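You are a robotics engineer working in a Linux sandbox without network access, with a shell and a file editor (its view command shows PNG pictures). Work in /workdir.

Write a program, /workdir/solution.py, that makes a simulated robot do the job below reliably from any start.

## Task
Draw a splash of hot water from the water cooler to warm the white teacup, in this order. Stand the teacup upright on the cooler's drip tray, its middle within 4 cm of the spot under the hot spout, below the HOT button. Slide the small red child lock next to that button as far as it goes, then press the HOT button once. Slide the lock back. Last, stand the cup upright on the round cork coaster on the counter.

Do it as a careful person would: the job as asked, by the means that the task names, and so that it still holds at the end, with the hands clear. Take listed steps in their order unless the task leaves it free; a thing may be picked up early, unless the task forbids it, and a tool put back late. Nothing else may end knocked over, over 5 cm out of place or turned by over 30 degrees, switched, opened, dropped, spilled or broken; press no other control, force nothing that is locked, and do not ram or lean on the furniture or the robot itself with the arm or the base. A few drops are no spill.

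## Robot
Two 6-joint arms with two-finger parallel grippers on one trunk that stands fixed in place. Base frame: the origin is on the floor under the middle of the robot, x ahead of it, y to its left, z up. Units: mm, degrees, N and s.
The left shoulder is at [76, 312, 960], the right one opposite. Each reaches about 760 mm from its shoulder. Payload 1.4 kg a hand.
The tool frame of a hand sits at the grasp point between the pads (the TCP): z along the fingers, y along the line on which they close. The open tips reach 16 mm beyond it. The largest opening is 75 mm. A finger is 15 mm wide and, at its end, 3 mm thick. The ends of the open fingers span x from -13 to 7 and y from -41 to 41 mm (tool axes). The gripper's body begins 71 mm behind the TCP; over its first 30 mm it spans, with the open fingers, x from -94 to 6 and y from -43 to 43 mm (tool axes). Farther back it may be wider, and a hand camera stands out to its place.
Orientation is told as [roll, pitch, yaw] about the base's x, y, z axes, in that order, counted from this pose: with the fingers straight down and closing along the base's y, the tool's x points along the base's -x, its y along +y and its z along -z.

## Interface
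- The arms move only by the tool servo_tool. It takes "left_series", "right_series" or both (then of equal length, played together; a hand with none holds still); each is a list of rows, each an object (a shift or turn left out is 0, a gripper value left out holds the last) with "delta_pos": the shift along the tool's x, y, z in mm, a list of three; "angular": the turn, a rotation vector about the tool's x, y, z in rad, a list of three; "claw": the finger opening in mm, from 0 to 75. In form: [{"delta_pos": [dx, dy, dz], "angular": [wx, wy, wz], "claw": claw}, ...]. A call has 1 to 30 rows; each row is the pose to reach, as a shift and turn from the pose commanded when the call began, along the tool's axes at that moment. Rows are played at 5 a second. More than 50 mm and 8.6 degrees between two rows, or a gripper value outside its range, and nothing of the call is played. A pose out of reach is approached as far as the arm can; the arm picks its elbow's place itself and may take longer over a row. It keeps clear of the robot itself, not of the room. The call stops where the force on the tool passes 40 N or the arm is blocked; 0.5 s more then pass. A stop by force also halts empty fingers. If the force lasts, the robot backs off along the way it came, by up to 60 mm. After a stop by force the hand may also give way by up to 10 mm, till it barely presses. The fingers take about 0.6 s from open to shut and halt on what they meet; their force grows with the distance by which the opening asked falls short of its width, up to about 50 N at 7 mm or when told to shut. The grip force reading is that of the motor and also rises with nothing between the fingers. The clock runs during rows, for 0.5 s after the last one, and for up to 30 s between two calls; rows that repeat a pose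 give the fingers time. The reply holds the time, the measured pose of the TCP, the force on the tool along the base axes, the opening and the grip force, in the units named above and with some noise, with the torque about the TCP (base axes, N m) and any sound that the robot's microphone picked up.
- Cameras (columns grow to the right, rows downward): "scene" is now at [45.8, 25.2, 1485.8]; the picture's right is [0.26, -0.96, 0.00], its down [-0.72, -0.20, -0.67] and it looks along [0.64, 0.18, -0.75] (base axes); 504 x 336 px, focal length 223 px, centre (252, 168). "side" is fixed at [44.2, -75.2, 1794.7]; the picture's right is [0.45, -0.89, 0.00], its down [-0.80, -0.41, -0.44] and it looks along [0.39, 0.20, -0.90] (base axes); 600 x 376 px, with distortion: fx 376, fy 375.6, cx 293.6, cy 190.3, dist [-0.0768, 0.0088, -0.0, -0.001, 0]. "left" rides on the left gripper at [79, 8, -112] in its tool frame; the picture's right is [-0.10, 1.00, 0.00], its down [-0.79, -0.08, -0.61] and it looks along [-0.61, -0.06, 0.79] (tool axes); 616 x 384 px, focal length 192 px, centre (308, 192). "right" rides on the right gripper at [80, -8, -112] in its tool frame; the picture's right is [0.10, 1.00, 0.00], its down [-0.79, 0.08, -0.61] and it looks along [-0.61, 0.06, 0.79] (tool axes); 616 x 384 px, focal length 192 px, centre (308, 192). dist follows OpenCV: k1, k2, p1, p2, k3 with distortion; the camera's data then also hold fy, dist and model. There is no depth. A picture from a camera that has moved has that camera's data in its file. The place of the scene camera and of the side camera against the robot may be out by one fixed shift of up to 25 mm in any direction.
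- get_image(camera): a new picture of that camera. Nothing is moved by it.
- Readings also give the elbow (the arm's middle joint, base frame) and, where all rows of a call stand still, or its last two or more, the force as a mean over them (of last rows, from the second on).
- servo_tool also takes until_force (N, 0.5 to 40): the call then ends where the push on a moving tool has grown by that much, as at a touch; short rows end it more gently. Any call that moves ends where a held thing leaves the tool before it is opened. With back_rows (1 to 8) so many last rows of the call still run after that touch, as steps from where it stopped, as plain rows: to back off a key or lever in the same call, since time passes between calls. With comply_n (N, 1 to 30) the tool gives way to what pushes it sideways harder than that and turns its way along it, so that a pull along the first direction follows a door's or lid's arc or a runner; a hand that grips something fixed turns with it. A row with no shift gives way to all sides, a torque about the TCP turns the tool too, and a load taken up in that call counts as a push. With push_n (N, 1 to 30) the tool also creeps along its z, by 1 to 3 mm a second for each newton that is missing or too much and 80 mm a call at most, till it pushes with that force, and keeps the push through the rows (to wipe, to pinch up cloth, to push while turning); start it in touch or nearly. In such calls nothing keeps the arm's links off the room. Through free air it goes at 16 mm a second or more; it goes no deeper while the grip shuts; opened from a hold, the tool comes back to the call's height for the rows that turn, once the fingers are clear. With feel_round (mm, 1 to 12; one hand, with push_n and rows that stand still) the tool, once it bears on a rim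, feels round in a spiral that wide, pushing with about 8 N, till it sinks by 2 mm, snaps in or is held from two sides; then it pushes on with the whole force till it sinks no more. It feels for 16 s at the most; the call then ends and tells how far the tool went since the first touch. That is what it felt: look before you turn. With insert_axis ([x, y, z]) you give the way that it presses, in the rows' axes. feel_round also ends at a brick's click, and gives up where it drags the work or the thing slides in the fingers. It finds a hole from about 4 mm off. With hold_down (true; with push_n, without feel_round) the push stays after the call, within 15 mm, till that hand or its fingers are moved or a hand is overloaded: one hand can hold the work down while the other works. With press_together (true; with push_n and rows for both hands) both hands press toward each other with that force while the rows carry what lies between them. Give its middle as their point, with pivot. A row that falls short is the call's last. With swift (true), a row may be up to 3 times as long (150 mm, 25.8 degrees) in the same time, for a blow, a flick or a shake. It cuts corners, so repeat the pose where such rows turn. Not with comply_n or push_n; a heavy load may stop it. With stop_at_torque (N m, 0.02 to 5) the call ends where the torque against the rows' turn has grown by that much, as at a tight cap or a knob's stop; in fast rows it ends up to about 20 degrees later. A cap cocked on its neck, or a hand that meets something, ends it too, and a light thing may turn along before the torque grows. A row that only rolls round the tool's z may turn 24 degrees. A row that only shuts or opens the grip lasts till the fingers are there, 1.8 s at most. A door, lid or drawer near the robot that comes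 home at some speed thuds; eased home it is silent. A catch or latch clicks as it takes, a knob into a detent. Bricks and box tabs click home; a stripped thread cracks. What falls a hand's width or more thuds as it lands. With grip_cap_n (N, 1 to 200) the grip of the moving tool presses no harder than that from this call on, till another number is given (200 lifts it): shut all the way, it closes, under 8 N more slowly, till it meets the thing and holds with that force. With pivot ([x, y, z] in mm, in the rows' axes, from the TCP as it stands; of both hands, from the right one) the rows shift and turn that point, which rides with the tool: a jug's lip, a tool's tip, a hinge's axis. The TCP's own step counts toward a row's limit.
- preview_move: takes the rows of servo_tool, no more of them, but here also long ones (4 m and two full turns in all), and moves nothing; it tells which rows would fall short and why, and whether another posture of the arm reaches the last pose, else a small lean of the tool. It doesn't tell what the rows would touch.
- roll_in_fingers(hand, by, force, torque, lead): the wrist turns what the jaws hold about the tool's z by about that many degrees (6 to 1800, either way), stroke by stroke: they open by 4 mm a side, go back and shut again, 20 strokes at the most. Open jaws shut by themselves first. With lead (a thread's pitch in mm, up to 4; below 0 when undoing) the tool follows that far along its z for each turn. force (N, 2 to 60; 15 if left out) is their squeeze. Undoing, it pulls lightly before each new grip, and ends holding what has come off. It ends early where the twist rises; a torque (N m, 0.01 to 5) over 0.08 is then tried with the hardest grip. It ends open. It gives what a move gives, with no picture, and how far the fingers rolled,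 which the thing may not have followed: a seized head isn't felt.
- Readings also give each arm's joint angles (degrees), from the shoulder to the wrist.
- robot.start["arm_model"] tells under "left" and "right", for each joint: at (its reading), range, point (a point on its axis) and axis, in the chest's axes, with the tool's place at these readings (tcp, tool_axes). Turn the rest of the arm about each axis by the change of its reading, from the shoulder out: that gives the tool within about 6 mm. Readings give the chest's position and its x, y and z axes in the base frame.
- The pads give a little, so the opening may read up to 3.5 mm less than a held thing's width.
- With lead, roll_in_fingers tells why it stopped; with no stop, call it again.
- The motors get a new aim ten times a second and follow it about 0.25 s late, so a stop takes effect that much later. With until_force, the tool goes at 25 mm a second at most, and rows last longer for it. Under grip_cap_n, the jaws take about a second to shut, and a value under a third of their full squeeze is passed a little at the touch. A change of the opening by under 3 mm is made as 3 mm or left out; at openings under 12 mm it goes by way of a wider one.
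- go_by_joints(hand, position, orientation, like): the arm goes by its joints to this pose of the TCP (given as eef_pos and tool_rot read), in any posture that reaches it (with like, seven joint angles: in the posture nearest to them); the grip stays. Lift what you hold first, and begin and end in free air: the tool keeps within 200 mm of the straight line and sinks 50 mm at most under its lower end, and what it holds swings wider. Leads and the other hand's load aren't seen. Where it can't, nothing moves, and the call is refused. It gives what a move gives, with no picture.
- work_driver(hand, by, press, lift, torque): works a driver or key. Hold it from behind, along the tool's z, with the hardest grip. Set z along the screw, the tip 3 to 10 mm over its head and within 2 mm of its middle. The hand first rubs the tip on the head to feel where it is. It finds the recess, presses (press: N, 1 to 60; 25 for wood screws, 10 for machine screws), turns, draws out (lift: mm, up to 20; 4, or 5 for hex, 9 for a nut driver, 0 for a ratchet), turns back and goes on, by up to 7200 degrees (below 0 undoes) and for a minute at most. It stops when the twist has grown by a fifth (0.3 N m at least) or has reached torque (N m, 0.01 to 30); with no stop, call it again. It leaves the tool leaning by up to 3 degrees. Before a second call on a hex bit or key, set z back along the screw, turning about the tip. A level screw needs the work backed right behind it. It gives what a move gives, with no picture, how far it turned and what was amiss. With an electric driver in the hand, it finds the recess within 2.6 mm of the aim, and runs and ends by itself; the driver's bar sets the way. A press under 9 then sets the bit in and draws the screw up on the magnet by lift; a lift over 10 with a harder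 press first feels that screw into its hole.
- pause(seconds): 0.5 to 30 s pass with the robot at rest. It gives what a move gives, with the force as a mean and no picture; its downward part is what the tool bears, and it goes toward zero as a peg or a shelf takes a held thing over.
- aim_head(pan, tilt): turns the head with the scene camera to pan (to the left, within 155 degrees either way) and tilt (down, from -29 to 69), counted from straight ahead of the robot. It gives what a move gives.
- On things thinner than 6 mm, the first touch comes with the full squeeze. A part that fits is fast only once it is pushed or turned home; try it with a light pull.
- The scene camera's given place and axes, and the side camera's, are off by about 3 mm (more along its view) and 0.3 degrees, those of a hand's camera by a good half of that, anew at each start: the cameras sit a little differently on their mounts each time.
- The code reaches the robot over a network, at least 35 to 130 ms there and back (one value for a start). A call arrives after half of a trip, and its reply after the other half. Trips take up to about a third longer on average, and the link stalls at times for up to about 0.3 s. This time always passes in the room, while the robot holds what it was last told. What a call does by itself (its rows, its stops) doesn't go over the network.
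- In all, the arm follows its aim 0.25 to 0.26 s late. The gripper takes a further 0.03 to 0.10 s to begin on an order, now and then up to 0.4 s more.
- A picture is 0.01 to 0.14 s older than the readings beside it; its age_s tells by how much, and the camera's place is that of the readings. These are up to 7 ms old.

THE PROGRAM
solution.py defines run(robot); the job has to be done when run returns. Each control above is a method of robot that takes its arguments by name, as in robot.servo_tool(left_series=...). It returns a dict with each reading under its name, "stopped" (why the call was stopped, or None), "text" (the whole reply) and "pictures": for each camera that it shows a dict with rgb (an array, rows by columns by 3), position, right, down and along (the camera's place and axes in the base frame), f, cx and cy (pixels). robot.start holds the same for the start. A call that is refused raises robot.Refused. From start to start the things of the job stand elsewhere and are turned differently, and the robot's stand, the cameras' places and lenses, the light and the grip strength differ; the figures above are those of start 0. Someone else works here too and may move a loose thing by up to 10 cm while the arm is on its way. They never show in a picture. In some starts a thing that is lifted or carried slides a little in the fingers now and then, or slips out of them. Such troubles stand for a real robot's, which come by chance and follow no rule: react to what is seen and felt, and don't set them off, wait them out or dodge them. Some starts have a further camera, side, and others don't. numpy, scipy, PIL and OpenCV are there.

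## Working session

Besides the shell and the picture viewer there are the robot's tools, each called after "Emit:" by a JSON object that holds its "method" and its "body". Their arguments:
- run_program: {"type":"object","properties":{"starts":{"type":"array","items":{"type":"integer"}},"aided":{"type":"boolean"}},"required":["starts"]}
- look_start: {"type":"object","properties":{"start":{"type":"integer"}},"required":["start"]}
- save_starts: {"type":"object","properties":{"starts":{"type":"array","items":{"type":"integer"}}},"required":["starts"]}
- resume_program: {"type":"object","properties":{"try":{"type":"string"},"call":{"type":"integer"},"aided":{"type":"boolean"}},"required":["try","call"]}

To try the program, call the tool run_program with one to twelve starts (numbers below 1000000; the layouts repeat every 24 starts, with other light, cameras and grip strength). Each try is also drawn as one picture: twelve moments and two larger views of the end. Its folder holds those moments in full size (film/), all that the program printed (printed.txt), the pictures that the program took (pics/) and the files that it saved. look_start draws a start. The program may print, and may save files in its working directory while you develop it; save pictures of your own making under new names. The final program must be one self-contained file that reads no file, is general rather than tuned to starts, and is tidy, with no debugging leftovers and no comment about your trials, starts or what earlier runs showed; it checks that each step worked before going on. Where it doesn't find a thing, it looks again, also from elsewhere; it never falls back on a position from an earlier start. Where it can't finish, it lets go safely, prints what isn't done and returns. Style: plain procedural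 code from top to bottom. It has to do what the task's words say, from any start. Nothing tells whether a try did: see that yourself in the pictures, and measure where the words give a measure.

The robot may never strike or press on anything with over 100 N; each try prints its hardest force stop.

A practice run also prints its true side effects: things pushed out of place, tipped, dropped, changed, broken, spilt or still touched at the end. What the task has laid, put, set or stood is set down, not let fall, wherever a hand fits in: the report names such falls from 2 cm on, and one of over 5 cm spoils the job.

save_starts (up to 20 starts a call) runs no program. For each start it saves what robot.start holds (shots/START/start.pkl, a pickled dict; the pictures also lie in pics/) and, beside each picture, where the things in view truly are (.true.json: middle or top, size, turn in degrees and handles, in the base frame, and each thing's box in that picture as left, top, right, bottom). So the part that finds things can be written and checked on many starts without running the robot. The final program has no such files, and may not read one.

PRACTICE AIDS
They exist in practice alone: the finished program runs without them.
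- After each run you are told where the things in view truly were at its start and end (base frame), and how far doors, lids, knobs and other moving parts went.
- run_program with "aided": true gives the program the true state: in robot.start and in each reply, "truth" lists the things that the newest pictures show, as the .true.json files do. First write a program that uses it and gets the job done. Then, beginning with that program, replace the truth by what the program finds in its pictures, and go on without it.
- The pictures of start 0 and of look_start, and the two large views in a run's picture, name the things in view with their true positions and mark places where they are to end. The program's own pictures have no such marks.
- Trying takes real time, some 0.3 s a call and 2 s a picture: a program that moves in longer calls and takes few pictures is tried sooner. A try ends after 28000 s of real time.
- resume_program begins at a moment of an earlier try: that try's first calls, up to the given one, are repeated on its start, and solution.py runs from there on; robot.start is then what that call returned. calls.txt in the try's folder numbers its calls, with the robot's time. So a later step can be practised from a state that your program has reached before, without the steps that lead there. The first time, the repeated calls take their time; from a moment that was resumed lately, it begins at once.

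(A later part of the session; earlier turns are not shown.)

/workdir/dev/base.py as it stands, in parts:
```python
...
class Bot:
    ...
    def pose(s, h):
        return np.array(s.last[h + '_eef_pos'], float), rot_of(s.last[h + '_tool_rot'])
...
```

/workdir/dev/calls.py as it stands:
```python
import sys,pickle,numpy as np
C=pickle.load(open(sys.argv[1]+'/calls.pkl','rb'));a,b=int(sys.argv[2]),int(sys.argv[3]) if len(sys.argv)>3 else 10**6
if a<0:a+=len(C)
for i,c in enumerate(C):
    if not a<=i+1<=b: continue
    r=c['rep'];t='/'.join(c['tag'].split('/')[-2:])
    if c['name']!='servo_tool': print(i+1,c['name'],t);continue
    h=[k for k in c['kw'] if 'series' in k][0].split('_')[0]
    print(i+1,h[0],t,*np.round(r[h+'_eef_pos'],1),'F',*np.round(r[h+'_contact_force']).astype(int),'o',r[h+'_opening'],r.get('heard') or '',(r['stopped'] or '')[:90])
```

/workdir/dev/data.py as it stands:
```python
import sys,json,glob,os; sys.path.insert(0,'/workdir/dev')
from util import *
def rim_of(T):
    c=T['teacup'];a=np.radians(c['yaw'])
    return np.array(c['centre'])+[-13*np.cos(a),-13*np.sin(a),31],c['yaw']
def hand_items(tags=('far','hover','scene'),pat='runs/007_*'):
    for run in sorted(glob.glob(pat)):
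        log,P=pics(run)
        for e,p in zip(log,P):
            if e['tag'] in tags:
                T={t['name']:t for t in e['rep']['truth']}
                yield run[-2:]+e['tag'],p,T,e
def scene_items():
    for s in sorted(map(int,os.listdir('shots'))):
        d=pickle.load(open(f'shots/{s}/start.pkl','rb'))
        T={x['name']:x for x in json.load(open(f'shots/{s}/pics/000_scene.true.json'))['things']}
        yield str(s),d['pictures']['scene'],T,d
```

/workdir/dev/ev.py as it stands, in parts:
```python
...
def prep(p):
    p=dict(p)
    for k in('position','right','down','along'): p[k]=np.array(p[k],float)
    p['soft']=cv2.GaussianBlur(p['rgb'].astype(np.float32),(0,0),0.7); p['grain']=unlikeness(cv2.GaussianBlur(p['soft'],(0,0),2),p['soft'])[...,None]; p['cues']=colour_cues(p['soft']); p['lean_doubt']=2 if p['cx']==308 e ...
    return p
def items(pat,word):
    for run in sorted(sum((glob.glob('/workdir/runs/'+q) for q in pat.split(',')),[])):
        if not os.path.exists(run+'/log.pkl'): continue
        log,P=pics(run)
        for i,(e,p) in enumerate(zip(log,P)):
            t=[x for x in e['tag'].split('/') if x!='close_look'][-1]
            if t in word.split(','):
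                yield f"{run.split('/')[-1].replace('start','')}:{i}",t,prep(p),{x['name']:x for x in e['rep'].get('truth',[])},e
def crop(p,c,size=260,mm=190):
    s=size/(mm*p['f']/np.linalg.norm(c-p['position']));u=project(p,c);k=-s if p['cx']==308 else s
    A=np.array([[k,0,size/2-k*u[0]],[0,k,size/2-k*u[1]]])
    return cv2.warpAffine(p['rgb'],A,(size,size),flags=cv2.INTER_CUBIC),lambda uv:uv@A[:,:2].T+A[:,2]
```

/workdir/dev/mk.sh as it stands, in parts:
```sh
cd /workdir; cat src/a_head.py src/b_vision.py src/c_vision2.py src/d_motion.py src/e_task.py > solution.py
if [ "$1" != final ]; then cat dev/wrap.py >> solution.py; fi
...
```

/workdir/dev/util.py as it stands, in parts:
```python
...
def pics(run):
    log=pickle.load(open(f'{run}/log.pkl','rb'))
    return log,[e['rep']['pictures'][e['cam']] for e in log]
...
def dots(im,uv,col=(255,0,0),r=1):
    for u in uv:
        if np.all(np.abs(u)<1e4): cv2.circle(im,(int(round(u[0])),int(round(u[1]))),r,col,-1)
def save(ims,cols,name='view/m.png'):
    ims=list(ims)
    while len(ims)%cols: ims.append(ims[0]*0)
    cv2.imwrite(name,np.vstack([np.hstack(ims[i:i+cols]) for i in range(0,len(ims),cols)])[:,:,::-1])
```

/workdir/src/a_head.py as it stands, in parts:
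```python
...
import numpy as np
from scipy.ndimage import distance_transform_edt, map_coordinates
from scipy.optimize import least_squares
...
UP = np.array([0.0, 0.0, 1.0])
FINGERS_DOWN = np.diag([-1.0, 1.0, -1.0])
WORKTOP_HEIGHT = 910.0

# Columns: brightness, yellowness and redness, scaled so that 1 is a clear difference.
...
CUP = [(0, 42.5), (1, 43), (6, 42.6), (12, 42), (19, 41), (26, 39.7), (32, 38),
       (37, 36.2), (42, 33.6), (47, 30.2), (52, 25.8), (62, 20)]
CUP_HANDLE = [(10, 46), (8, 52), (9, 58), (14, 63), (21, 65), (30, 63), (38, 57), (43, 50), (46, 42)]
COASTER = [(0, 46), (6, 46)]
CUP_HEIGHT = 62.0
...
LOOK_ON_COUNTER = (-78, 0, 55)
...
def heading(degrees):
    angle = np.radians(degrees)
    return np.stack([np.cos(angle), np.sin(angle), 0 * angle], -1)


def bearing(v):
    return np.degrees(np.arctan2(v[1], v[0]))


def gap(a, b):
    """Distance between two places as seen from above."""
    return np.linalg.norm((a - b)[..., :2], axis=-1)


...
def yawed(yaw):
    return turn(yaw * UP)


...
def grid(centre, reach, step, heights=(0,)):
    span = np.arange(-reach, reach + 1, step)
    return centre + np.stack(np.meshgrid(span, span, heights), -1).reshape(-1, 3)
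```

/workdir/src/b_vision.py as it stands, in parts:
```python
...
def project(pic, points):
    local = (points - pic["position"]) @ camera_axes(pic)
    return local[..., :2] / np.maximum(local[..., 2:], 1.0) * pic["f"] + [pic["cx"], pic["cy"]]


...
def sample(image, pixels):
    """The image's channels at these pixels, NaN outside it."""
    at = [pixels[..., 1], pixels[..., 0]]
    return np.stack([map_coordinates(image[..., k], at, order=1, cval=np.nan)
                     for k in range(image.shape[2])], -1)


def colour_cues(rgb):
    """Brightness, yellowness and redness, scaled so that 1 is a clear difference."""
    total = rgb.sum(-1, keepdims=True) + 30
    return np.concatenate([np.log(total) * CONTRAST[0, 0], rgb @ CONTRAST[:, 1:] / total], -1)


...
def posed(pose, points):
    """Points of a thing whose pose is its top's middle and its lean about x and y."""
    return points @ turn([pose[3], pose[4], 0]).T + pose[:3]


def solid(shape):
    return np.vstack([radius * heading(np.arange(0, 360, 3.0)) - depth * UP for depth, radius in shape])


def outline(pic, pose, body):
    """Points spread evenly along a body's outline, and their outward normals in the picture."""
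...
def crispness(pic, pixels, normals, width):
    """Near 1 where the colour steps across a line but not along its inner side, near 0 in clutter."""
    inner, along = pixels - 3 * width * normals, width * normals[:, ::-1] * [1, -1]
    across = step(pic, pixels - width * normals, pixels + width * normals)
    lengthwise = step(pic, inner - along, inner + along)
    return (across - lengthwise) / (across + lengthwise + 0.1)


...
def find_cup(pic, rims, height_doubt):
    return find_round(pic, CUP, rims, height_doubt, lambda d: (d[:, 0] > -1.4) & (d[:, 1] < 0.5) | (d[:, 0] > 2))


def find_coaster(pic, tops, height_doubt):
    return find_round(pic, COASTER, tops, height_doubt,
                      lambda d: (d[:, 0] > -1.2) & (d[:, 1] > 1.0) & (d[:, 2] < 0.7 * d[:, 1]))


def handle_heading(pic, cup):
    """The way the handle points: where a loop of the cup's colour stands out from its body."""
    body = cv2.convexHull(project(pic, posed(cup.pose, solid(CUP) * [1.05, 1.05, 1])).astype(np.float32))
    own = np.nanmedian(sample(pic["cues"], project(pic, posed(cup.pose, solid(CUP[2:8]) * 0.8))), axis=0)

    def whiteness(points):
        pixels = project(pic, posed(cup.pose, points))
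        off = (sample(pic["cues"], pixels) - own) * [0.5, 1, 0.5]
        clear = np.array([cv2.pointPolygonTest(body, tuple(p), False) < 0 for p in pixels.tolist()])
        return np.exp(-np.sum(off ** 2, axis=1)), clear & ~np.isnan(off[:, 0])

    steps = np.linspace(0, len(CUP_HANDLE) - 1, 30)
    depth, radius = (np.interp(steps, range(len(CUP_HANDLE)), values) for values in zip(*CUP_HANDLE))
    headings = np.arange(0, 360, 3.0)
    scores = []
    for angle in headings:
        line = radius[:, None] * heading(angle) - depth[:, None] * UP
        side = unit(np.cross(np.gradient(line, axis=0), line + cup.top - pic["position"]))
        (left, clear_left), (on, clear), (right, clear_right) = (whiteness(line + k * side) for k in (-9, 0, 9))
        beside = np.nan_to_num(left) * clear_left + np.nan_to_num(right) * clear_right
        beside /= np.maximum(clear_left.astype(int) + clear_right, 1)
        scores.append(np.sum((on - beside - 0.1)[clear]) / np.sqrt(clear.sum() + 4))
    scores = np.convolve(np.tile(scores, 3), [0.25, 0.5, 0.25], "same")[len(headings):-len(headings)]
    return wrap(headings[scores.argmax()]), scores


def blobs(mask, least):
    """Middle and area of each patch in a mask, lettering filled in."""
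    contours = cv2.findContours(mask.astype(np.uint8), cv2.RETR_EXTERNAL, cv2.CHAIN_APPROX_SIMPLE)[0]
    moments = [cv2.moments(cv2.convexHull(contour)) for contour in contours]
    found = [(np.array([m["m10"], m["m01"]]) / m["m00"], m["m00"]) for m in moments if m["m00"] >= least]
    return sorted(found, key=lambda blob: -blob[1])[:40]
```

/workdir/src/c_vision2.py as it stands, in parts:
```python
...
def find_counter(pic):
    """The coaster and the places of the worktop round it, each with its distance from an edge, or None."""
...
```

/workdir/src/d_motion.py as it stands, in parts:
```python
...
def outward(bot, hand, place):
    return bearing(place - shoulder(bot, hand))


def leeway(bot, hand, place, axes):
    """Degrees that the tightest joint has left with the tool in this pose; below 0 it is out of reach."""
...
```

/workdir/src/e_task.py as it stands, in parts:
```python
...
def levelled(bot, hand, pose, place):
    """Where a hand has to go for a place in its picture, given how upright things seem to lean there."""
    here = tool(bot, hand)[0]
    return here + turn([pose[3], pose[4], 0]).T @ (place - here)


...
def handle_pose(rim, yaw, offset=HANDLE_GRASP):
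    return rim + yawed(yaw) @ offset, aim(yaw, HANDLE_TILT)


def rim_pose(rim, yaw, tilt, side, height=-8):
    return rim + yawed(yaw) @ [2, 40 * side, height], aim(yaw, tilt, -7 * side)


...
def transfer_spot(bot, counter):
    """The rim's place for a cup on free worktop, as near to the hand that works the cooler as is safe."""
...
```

```bash
cd /workdir && python - <<'E'
s=open('src/b_vision.py').read()
a=s.index('def handle_heading');b=s.index('def blobs')
s=s[:a]+'''def handle_evidence(pic, cup):
    """For each of HEADINGS, how much speaks for the handle pointing that way; 0 where it would be hidden."""
    depth, radius = np.array(CUP_HANDLE).T
    loop = np.vstack([np.column_stack([radius, side + 0 * radius, -depth]) for side in (-5, 5)])
    body = cv2.convexHull(project(pic, posed(cup.pose, solid(CUP) * [1.04, 1.04, 1])).astype(np.float32))
    lip = np.nanmedian(sample(pic["cues"], project(pic, posed(cup.pose, 41.5 * heading(HEADINGS)))), axis=0)
    width = max(1.5 * pic["f"] / np.linalg.norm(cup.top - pic["position"]), 1.0)
    toward = heading(bearing(pic["position"] - cup.top))
    evidence = []
    for angle in HEADINGS:
        points, normals = outline(pic, cup.pose, loop @ yawed(angle).T)
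        pixels = project(pic, posed(cup.pose, points))
        beside = np.array([cv2.pointPolygonTest(body, pixel, False) < 0 for pixel in pixels.tolist()])
        visible = (beside | (points @ toward > 40)) & (gap(points, UP) > 48)
        crisp = np.mean([crispness(pic, pixels + k * width * normals, normals, width) for k in (-1, 0, 1)], axis=0)
        unlike = np.linalg.norm(sample(pic["cues"], pixels - 2 * width * normals) - lip, axis=1)
        evidence.append(np.nansum((crisp - np.minimum(unlike / 7, 0.3))[visible]))
    return gaussian_filter1d(evidence, 0.8, mode="wrap")


'''+s[b:]
open('src/b_vision.py','w').write(s)
s=open('src/a_head.py').read()
a=s.index('CUP_HANDLE =');b=s.index('COASTER =')
s=s[:a]+'CUP_HANDLE = [(6, 44), (5, 51), (8, 59), (14, 64), (19, 65), (24, 64), (31, 59), (36, 51), (41, 44), (44, 34)]\n'+s[b:]
s=s.replace('import distance_transform_edt, map_coordinates','import distance_transform_edt, gaussian_filter1d, map_coordinates')
s=s.replace('WORKTOP_HEIGHT = 910.0\n','HEADINGS = np.arange(-180, 180, 3.0)\nWORKTOP_HEIGHT = 910.0\n')
open('src/a_head.py','w').write(s)
E
cat > dev/tk.py <<'E'
import sys; sys.path.insert(0,'/workdir/dev')
from ev import *
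REF=pickle.load(open('ref.pkl','rb'));ims=[]
for n,t,p,T,e in items(sys.argv[1],'cup_to_coaster'):
    top=np.array(T['cork coaster']['centre'])+3*UP
    if n in REF: print('    cup',n,posed(REF[n],-62*UP)-top,'true',rim_of(T)[0][:2]-top[:2],REF[n][3:]);continue
    c=find_coaster(p,grid(top,110,5,(-24,-12,0,12,24)),40)
    print(n,c.top-top,c.pose[3:],round(c.quality,2),np.round([f.quality for f in p['fits'] if np.linalg.norm(f.top-c.top)>15],2))
    im,f=crop(p,c.top,250,110)
    dots(im,f(project(p,posed(c.pose,outline(p,c.pose,solid(COASTER))[0])))[::2],(255,0,0),1)
    ims.append(im[50:200])
save(ims,6)
E
python dev/tk.py '013*,014*'
```

```text
014_48:22 [10.9 -0.4 -8.3] [-0.3  3.9] 1.81 [0.8 0.8 0.8]
014_48:23 [ 9.3 -1.8 -7.4] [-0.3  3.9] 1.77 [0.7 0.6 0.7]
    cup 014_48:24 [19.1 -1.7 -5.1] true [24.8  1. ] [-0.5  0.7]
014_49:22 [18.3  5.6 13.2] [-4.3 -2.5] 1.66 [1.]
014_49:23 [13.3  2.7 13.4] [-4.5 -1.8] 1.69 [0.9 0.6 0.8]
    cup 014_49:24 [27.1 10.7 18.8] true [26.4 12. ] [-4.  -5.4]
014_50:26 [14.   9.5 15. ] [-1.8 -1.1] 1.59 [0.9 0.7 0.6]
    cup 014_50:27 [29.5 16.3 18.5] true [22.3 11.5] [-1.7 -4.9]
014_51:23 [ 8.8  2.  -2.8] [-1.6  3. ] 1.61 [0.8 1.2 1.1 0.5]
014_51:24 [ 8.1  0.9 -3. ] [-1.7  2.8] 1.58 [0.9 0.8 0.8 1.  0.9]
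    cup 014_51:25 [22.6  6.2 -0.5] true [29.4  8. ] [-1.8 -0.4]
014_52:22 [12.   3.2 -7.9] [3.8 3.8] 1.53 [0.5 0.7 0.8 1. ]
    cup 014_52:23 [23.7 -1.6 -3.7] true [28.  -6.7] [2.3 0.9]
014_53:22 [  4.3   5.4 -20.1] [2.5 8.1] 1.62 [0.9 0.5 0.4 0.7]
    cup 014_53:23 [  9.5   5.2 -19.9] true [20.4  6. ] [2.8 4.7]
014_54:22 [  4.2  -0.1 -28.2] [-0.2  6.7] 1.54 [1.1 1.1 0.9 0.8 0.7 0.8]
014_54:23 [  8.1  -1.4 -25. ] [-1.3  8.3] 1.58 [1.1 0.7 0.9 1.1 0.5 0.8]
    cup 014_54:24 [ 27.3  10.7 -26.9] true [36.6 14.4] [-2.1  4.7]
    cup 014_54:25 [ 26.4   8.8 -22.7] true [36.6 14.4] [-2.   4.8]
014_55:26 [8.5 1.2 1.6] [-0.5  2.5] 1.69 [0.6 1.1 0.4 0.7 0.8]
014_55:27 [9.5 0.9 1.8] [-0.3  2.6] 1.72 [1.2 0.7 0.8]
    cup 014_55:28 [21.  -2.6  3.2] true [21.9  1.3] [-0.9 -0.7]
```

View /workdir/view/m.png

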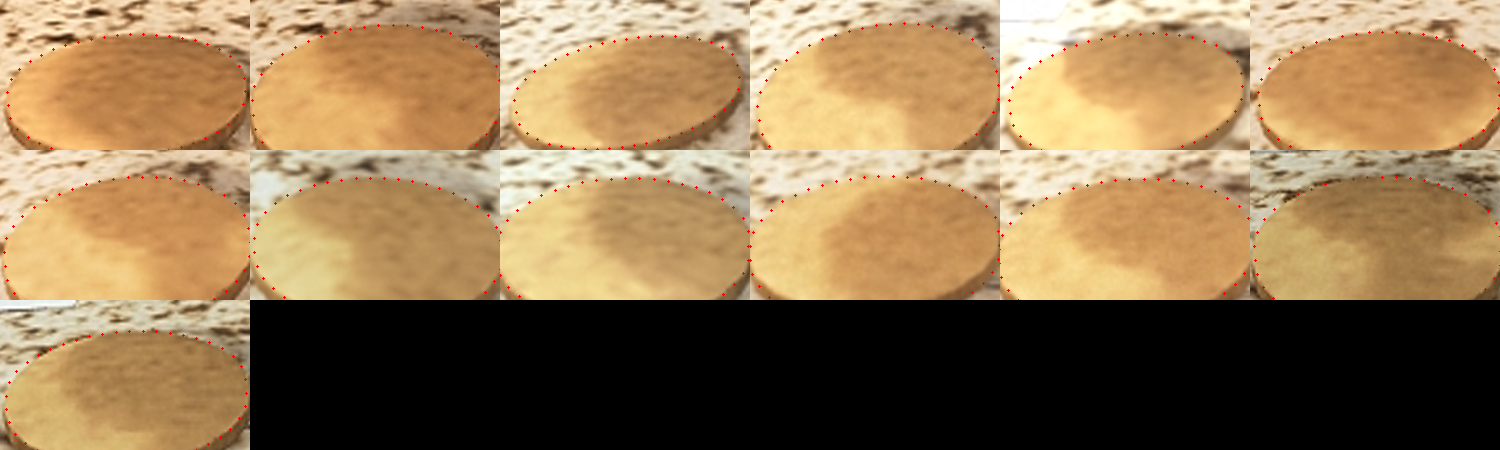

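```bash
cd /workdir && cat > /tmp/tk2.py <<'E'
import sys; sys.path.insert(0,'/workdir/dev')
from ev import *
REF=pickle.load(open('ref.pkl','rb'))
L=list(items('014*','cup_to_coaster'))
for R in (46,45,44):
    COASTER[:]=[(0,R)];out=[];last=None
    for n,t,p,T,e in L:
        top=np.array(T['cork coaster']['centre'])+3*UP
        if n in REF:
            cuperr=posed(REF[n],-62*UP)-np.r_[rim_of(T)[0][:2],top[2]]
            same=find_coaster(p,grid(top,40,5,(-24,-12,0,12,24)),40)
            out.append(np.r_[last.top-top-cuperr,last.pose[3:]-REF[n][3:],last.quality,np.r_[same.top-top-cuperr,same.quality] if same else [np.nan]*4]);continue
        last=find_coaster(p,grid(top,110,5,(-24,-12,0,12,24)),40)
    print(R,np.nanmedian(out,0));
    if R==45: print(np.array(out))
E
python /tmp/tk2.py; python dev/calls.py runs/014_start48 247 267 | cut -c1-100
```

```text
46 [10.   1.7 -2.3  1.   0.5  1.7  8.4  2.3 -3.3  1.2]
45 [ 6.   0.3  0.1  0.9  0.5  1.7  4.1  1.1 -0.6  1.2]
[[ 6.4  0.2  0.1  0.4  0.   1.8  4.5  1.3 -0.9  1.3]
 [ 4.1  1.8 -3.5  0.5  0.7  1.7  5.   0.7 -2.6  1.2]
 [-1.1  0.1 -1.9  1.6  0.9  1.6 -2.2  1.  -0.6  1. ]
 [ 7.1  0.3 -0.7  0.8  0.1  1.7  4.7  1.3 -1.1  1.3]
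 [ 6.  -0.2 -0.8  0.9  0.2  1.6  4.8  0.  -0.5  1.2]
 [ 5.6  3.2  3.2  0.5  0.4  1.7  3.7  2.8 -0.1  1.3]
 [ 7.9 -0.1  5.1  1.3  0.6  1.7  3.6  0.6  2.8  1.2]
 [ 8.9  1.7  0.9  1.2  0.5  1.7  nan  nan  nan  nan]
 [ 0.8  0.8  1.1  1.4  0.6  1.8 -0.3  1.2  0.5  1.2]]
44 [ 1.8 -0.2  2.5  1.   0.5  1.7 -0.4 -0.3  2.2  1.2]
247 get_image cup_to_coaster/close_look
248 l set_down/move 491.3 371.5 985.0 F 1 0 1 o 11.0  
249 l set_down/move 489.4 367.9 979.6 F -4 0 -1 o 11.0  
250 l set_down/move 487.8 367.5 977.0 F -1 0 -2 o 11.0  
251 l set_down/nudge 487.4 367.5 971.9 F 0 1 0 o 11.0  
252 l feel/nudge 488.3 368.1 968.4 F -1 0 2 o 11.0  
253 l feel/nudge 487.7 368.1 965.9 F -1 -1 1 o 11.0  
254 l feel/nudge 487.3 367.9 962.1 F 0 0 0 o 11.0  
255 l feel/nudge 487.7 367.7 960.4 F -1 0 0 o 11.0  
256 l feel/nudge 487.5 367.9 957.0 F -1 0 1 o 11.0  
257 l feel/nudge 488.1 367.6 953.0 F 0 0 0 o 11.0  
258 l feel/nudge 489.1 367.5 951.4 F 0 0 1 o 11.0  
259 l feel/nudge 490.8 367.6 951.0 F -1 1 2 o 11.0  
260 l feel/nudge 492.6 368.4 950.3 F 0 -1 1 o 11.0  
261 l feel/nudge 493.9 368.9 950.0 F 0 0 1 o 11.0  
262 l feel/nudge 493.9 368.7 950.2 F 0 0 0 o 11.0  
263 l set_down/grip 495.9 369.1 951.8 F 0 1 0 o 55.2  
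264 l leave_cup/move 461.0 363.4 980.0 F 2 0 -2 o 55.2  
265 l leave_cup/grip 459.1 362.8 978.2 F 2 0 -1 o 74.9  
266 l close_look/move 461.8 364.7 1027.8 F -3 0 -4 o 74.9  
267 get_image cup_to_coaster/close_look
```

```bash
cd /workdir && sed -i 's/^COASTER = .*/COASTER = [(0, 44.5)]/' src/a_head.py && cat runs/014_start54/printed.txt | tail -8; cat > /tmp/d.py <<'E'
import sys; sys.path.insert(0,'/workdir/dev')
from ev import *
REF=pickle.load(open('ref.pkl','rb'))
L=list(items('014_start54','inspect_cup,search_room'))
n,t,p,T,e=L[-1];bot=SimpleNamespace(now=e['last'],server='right')
rim,yaw=rim_of(T);print(n,rim,yaw,REF[n],T['cork coaster']['centre'],e['last']['chest position'])
seen=levelled(bot,'left',REF[n],REF[n][:3]);print(seen)
for r in (rim,seen): print([(y,round(leeway(bot,'left',*handle_pose(r,y))),round(leeway(bot,'left',*handle_pose(r,y,LOOK_ON_COUNTER)))) for y in range(-20,70,10)])
c=find_counter(L[-2][2]);spot=transfer_spot(bot,c);print(spot,c.coaster)
for place in (seen,spot):
  for tilt in (26,36,46):
    print(tilt,[[off for off in range(-90,91,6) if all(leeway(bot,'left',*rim_pose(place,outward(bot,'left',place)+off,tilt,side,h))>6 for h in (-8,55))] for side in (1,)])
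E
python /tmp/d.py
```

```text
 spot) + 175)
  File "solution.py", line 679, in turn_cup
    tilt, side, take, put = plan_turn(bot, hand, rim, handle, spot, wanted)
                            ~~~~~~~~~^^^^^^^^^^^^^^^^^^^^^^^^^^^^^^^^^^^^^^
  File "solution.py", line 673, in plan_turn
    raise Unfinished("the cup is out of reach")
<run_path>.Unfinished: the cup is out of reach

014_54:27 [456.6 431.4 978. ] -165.0 [448.  423.8 974.   -0.7   5.4] [420.0, 417.0, 913.0] [0.0, -0.2, 960.1]
[456.  424.8 973.8]
[(-20, 47, 42), (-10, 48, 52), (0, 43, 56), (10, 40, 53), (20, 39, 52), (30, 41, 54), (40, 45, 56), (50, 50, 49), (60, 44, 38)]
[(-20, 47, 43), (-10, 46, 53), (0, 42, 54), (10, 39, 52), (20, 38, 51), (30, 40, 53), (40, 44, 56), (50, 50, 49), (60, 44, 37)]
[360. 216. 972.] [410.9 404.7 916.1]
26 [[-30, -24, -18, -12, -6, 0, 6, 12, 18, 24, 30, 36, 42, 48, 54, 60, 66, 72, 78, 84]]
36 [[-48, -42, -36, -30, -24, -18, -12, -6, 0, 6, 12, 18, 24, 30, 36, 42, 48, 54, 60, 66, 72, 78]]
46 [[-54, -48, -42, -36, -30, -24, -18, -12, -6, 0, 6, 12, 18, 24, 30, 36, 42, 48, 54, 60, 66, 72, 78]]
26 [[-48, -42, -36, -30, -24, -18, -12, -6, 0, 6, 12, 18, 24, 30, 36, 42, 48, 54, 60, 66, 72, 78, 84]]
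36 [[-60, -54, -48, -42, -36, -30, -24, -18, -12, -6, 0, 6, 12, 18, 24, 30, 36, 42, 48, 54, 60, 66, 72, 78]]
46 [[-60, -54, -48, -42, -36, -30, -24, -18, -12, -6, 0, 6, 12, 18, 24, 30, 36, 42, 48, 54, 60, 66, 72, 78]]
```

```bash
cd /workdir && python - <<'E'
import pickle
L=pickle.load(open('runs/014_start54/log.pkl','rb'))
for i,e in list(enumerate(L))[22:]: print(i,e['call'],e['tag'],e['cam'],[(t['centre'],t['yaw']) for t in e['rep'].get('truth',[]) if t['name']=='teacup'])
E
python dev/calls.py runs/014_start54 -6 | cut -c1-100; head -c 300 runs/014_start54/printed.txt; grep -n "def handle_leeway" -A6 runs/014_start54/solution.py; grep -n "def fetch_from" -A14 runs/014_start54/solution.py
```

```text
22 241 keep_trying/cup_to_coaster/close_look left [([396.0, 405.0, 1019.0], -164.0)]
23 243 keep_trying/cup_to_coaster/close_look left [([423.0, 415.0, 1010.0], -164.0)]
24 268 keep_trying/cup_to_coaster/close_look left [([444.0, 428.0, 947.0], -165.0)]
25 270 keep_trying/cup_to_coaster/close_look left [([444.0, 428.0, 947.0], -165.0)]
26 280 keep_trying/cup_to_coaster/survey_counter/search_room scene [([444.0, 428.0, 947.0], -165.0)]
27 282 keep_trying/cup_to_coaster/fetch_from_counter/inspect_cup/close_look left [([444.0, 428.0, 947.0], -165.0)]
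276 l park/move 214.4 521.3 1051.8 F 1 -1 2 o 44.5  
277 r park/move 215.4 -521.3 1050.1 F 1 0 -1 o 45.0  
278 aim_head survey_counter/search_room
279 pause survey_counter/search_room
280 get_image survey_counter/search_room
281 l close_look/move 454.5 424.0 1058.2 F -4 -1 -2 o 44.5  
282 get_image inspect_cup/close_look
Trouble: the cup does not stand in the middle of the coaster.
 spot) + 175)
  File "solution.py", line 679, in turn_cup
    tilt, side, take, put = plan_turn(bot, hand, rim, handle, spot, wanted)
                            ~~~~~~~~~^^^^^^^^^^^^^^^^^^^^^^^^^^^^^^^^^^^^^^
  File "solution.py", line 6609:def handle_leeway(bot, hand, rim, yaw):
610-    """The joints' leeway for looking at the cup and taking its handle along a heading."""
611-    if abs(wrap(yaw - outward(bot, hand, rim))) > 50:
612-        return -1.0
613-    return min(leeway(bot, hand, *handle_pose(rim, yaw, offset)) for offset in (HANDLE_GRASP, LOOK_ON_COUNTER))
614-
615-
696:def fetch_from_counter(bot, counter, taker):
697-    """End with the cup's handle in the taker's fingers, well above the counter."""
698-    hand = nearer_hand(bot, counter.cup.top)
699-    rim, handle = inspect_cup(bot, hand, counter.cup.top)
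700-    for turns in range(TRIES):
701-        if handle_leeway(bot, taker, rim, handle + 180) > 4:
702-            break
703-        if turns == TRIES - 1:
704-            raise Mishap("the cup's handle could not be turned toward the hand")
705-        spot = transfer_spot(bot, counter)
706-        rim = turn_cup(bot, hand, rim, handle, spot, outward(bot, taker, spot) + 175)
707-        rim, handle = inspect_cup(bot, hand, rim)
708-    if hand != taker:
709-        park(bot, hand)
710-        swing_toward(bot, taker, rim)
```

```bash
cd /workdir && cat > /tmp/d.py <<'E'
import sys,glob; sys.path.insert(0,'/workdir/dev')
from data import *
exec(''.join(open(f).read() for f in sorted(glob.glob('/workdir/src_bak2/*.py'))))
log,P=pics('runs/014_start54');p=dict(P[26])
for k in('position','right','down','along'): p[k]=np.array(p[k],float)
p['cues']=colour_cues(p['rgb']);p['lean_doubt']=.05
print(find_counter(p).coaster)
E
python /tmp/d.py
cat > dev/ts.py <<'E'
import sys; sys.path.insert(0,'/workdir/dev')
from ev import *
np.set_printoptions(precision=2)
def src():
    if sys.argv[1]=='shots':
        for n,p,T,d in scene_items(): yield n,prep(p),T
    else:
        for n,t,p,T,e in items(sys.argv[1],'search_room'):
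            if e['cam']=='scene' and 'survey' in e['tag']: yield n,p,T
rows=[]
for n,p,T in src():
    t0=time.time();c=find_counter(p);top=np.array(T['cork coaster']['centre']) if 'cork coaster' in T else np.zeros(3)
    fits=p['fits'];fk=max([f.quality for f in fits if gap(f.top,top)>45],default=0);tk=max([f.quality for f in fits if gap(f.top,top)<45],default=0)
    if c is None or gap(c.coaster,top)>45: print(n,'COASTER',c and c.coaster,top,round(tk,2),round(fk,2));continue
    rim=rim_of(T)[0] if 'teacup' in T else np.zeros(3);reach=np.minimum(gap(c.places,np.array([60,300,0])),gap(c.places,np.array([60,-300,0])))<720
    cup=find_cup(p,c.places[reach]+62*UP,.1);fits=p['fits']
    fc=max([f.quality for f in fits if gap(f.top,rim)>45],default=0);tc=max([f.quality for f in fits if gap(f.top,rim)<45],default=0)
    on=rim[2]>900
    if on and (cup is None or gap(cup.top,rim)>45): print(n,'CUP',cup and cup.top,rim,round(tc,2),round(fc,2))
    rows.append((tk,fk,tc if on else 9,fc,time.time()-t0))
R=np.array(rows);print(len(R),'coaster true',np.sort(R[:,0])[:6],'false',np.sort(R[:,1])[-6:]);print('cup true',np.sort(R[:,2])[:6],'false',np.sort(R[:,3])[-6:],'t',R[:,4].mean())
E
python dev/ts.py shots > /tmp/a & python dev/ts.py '01[234]*' > /tmp/b; wait; cat /tmp/a /tmp/b
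```

```text
[1208.39623268 -452.65329623  915.9       ]
24 coaster true [1.46 1.61 1.63 1.64 1.68 1.7 ] false [0.9  0.9  0.91 0.93 0.96 1.02]
cup true [1.09 1.17 1.18 1.19 1.22 1.25] false [0.81 0.82 0.84 0.92 1.05 1.05] t 1.2587277193864186
32 coaster true [1.04 1.49 1.53 1.56 1.66 1.67] false [1.08 1.08 1.1  1.11 1.14 1.16]
cup true [1.08 1.09 1.11 1.12 1.12 1.14] false [0.66 0.66 0.73 0.75 0.82 0.82] t 1.283260591328144
```

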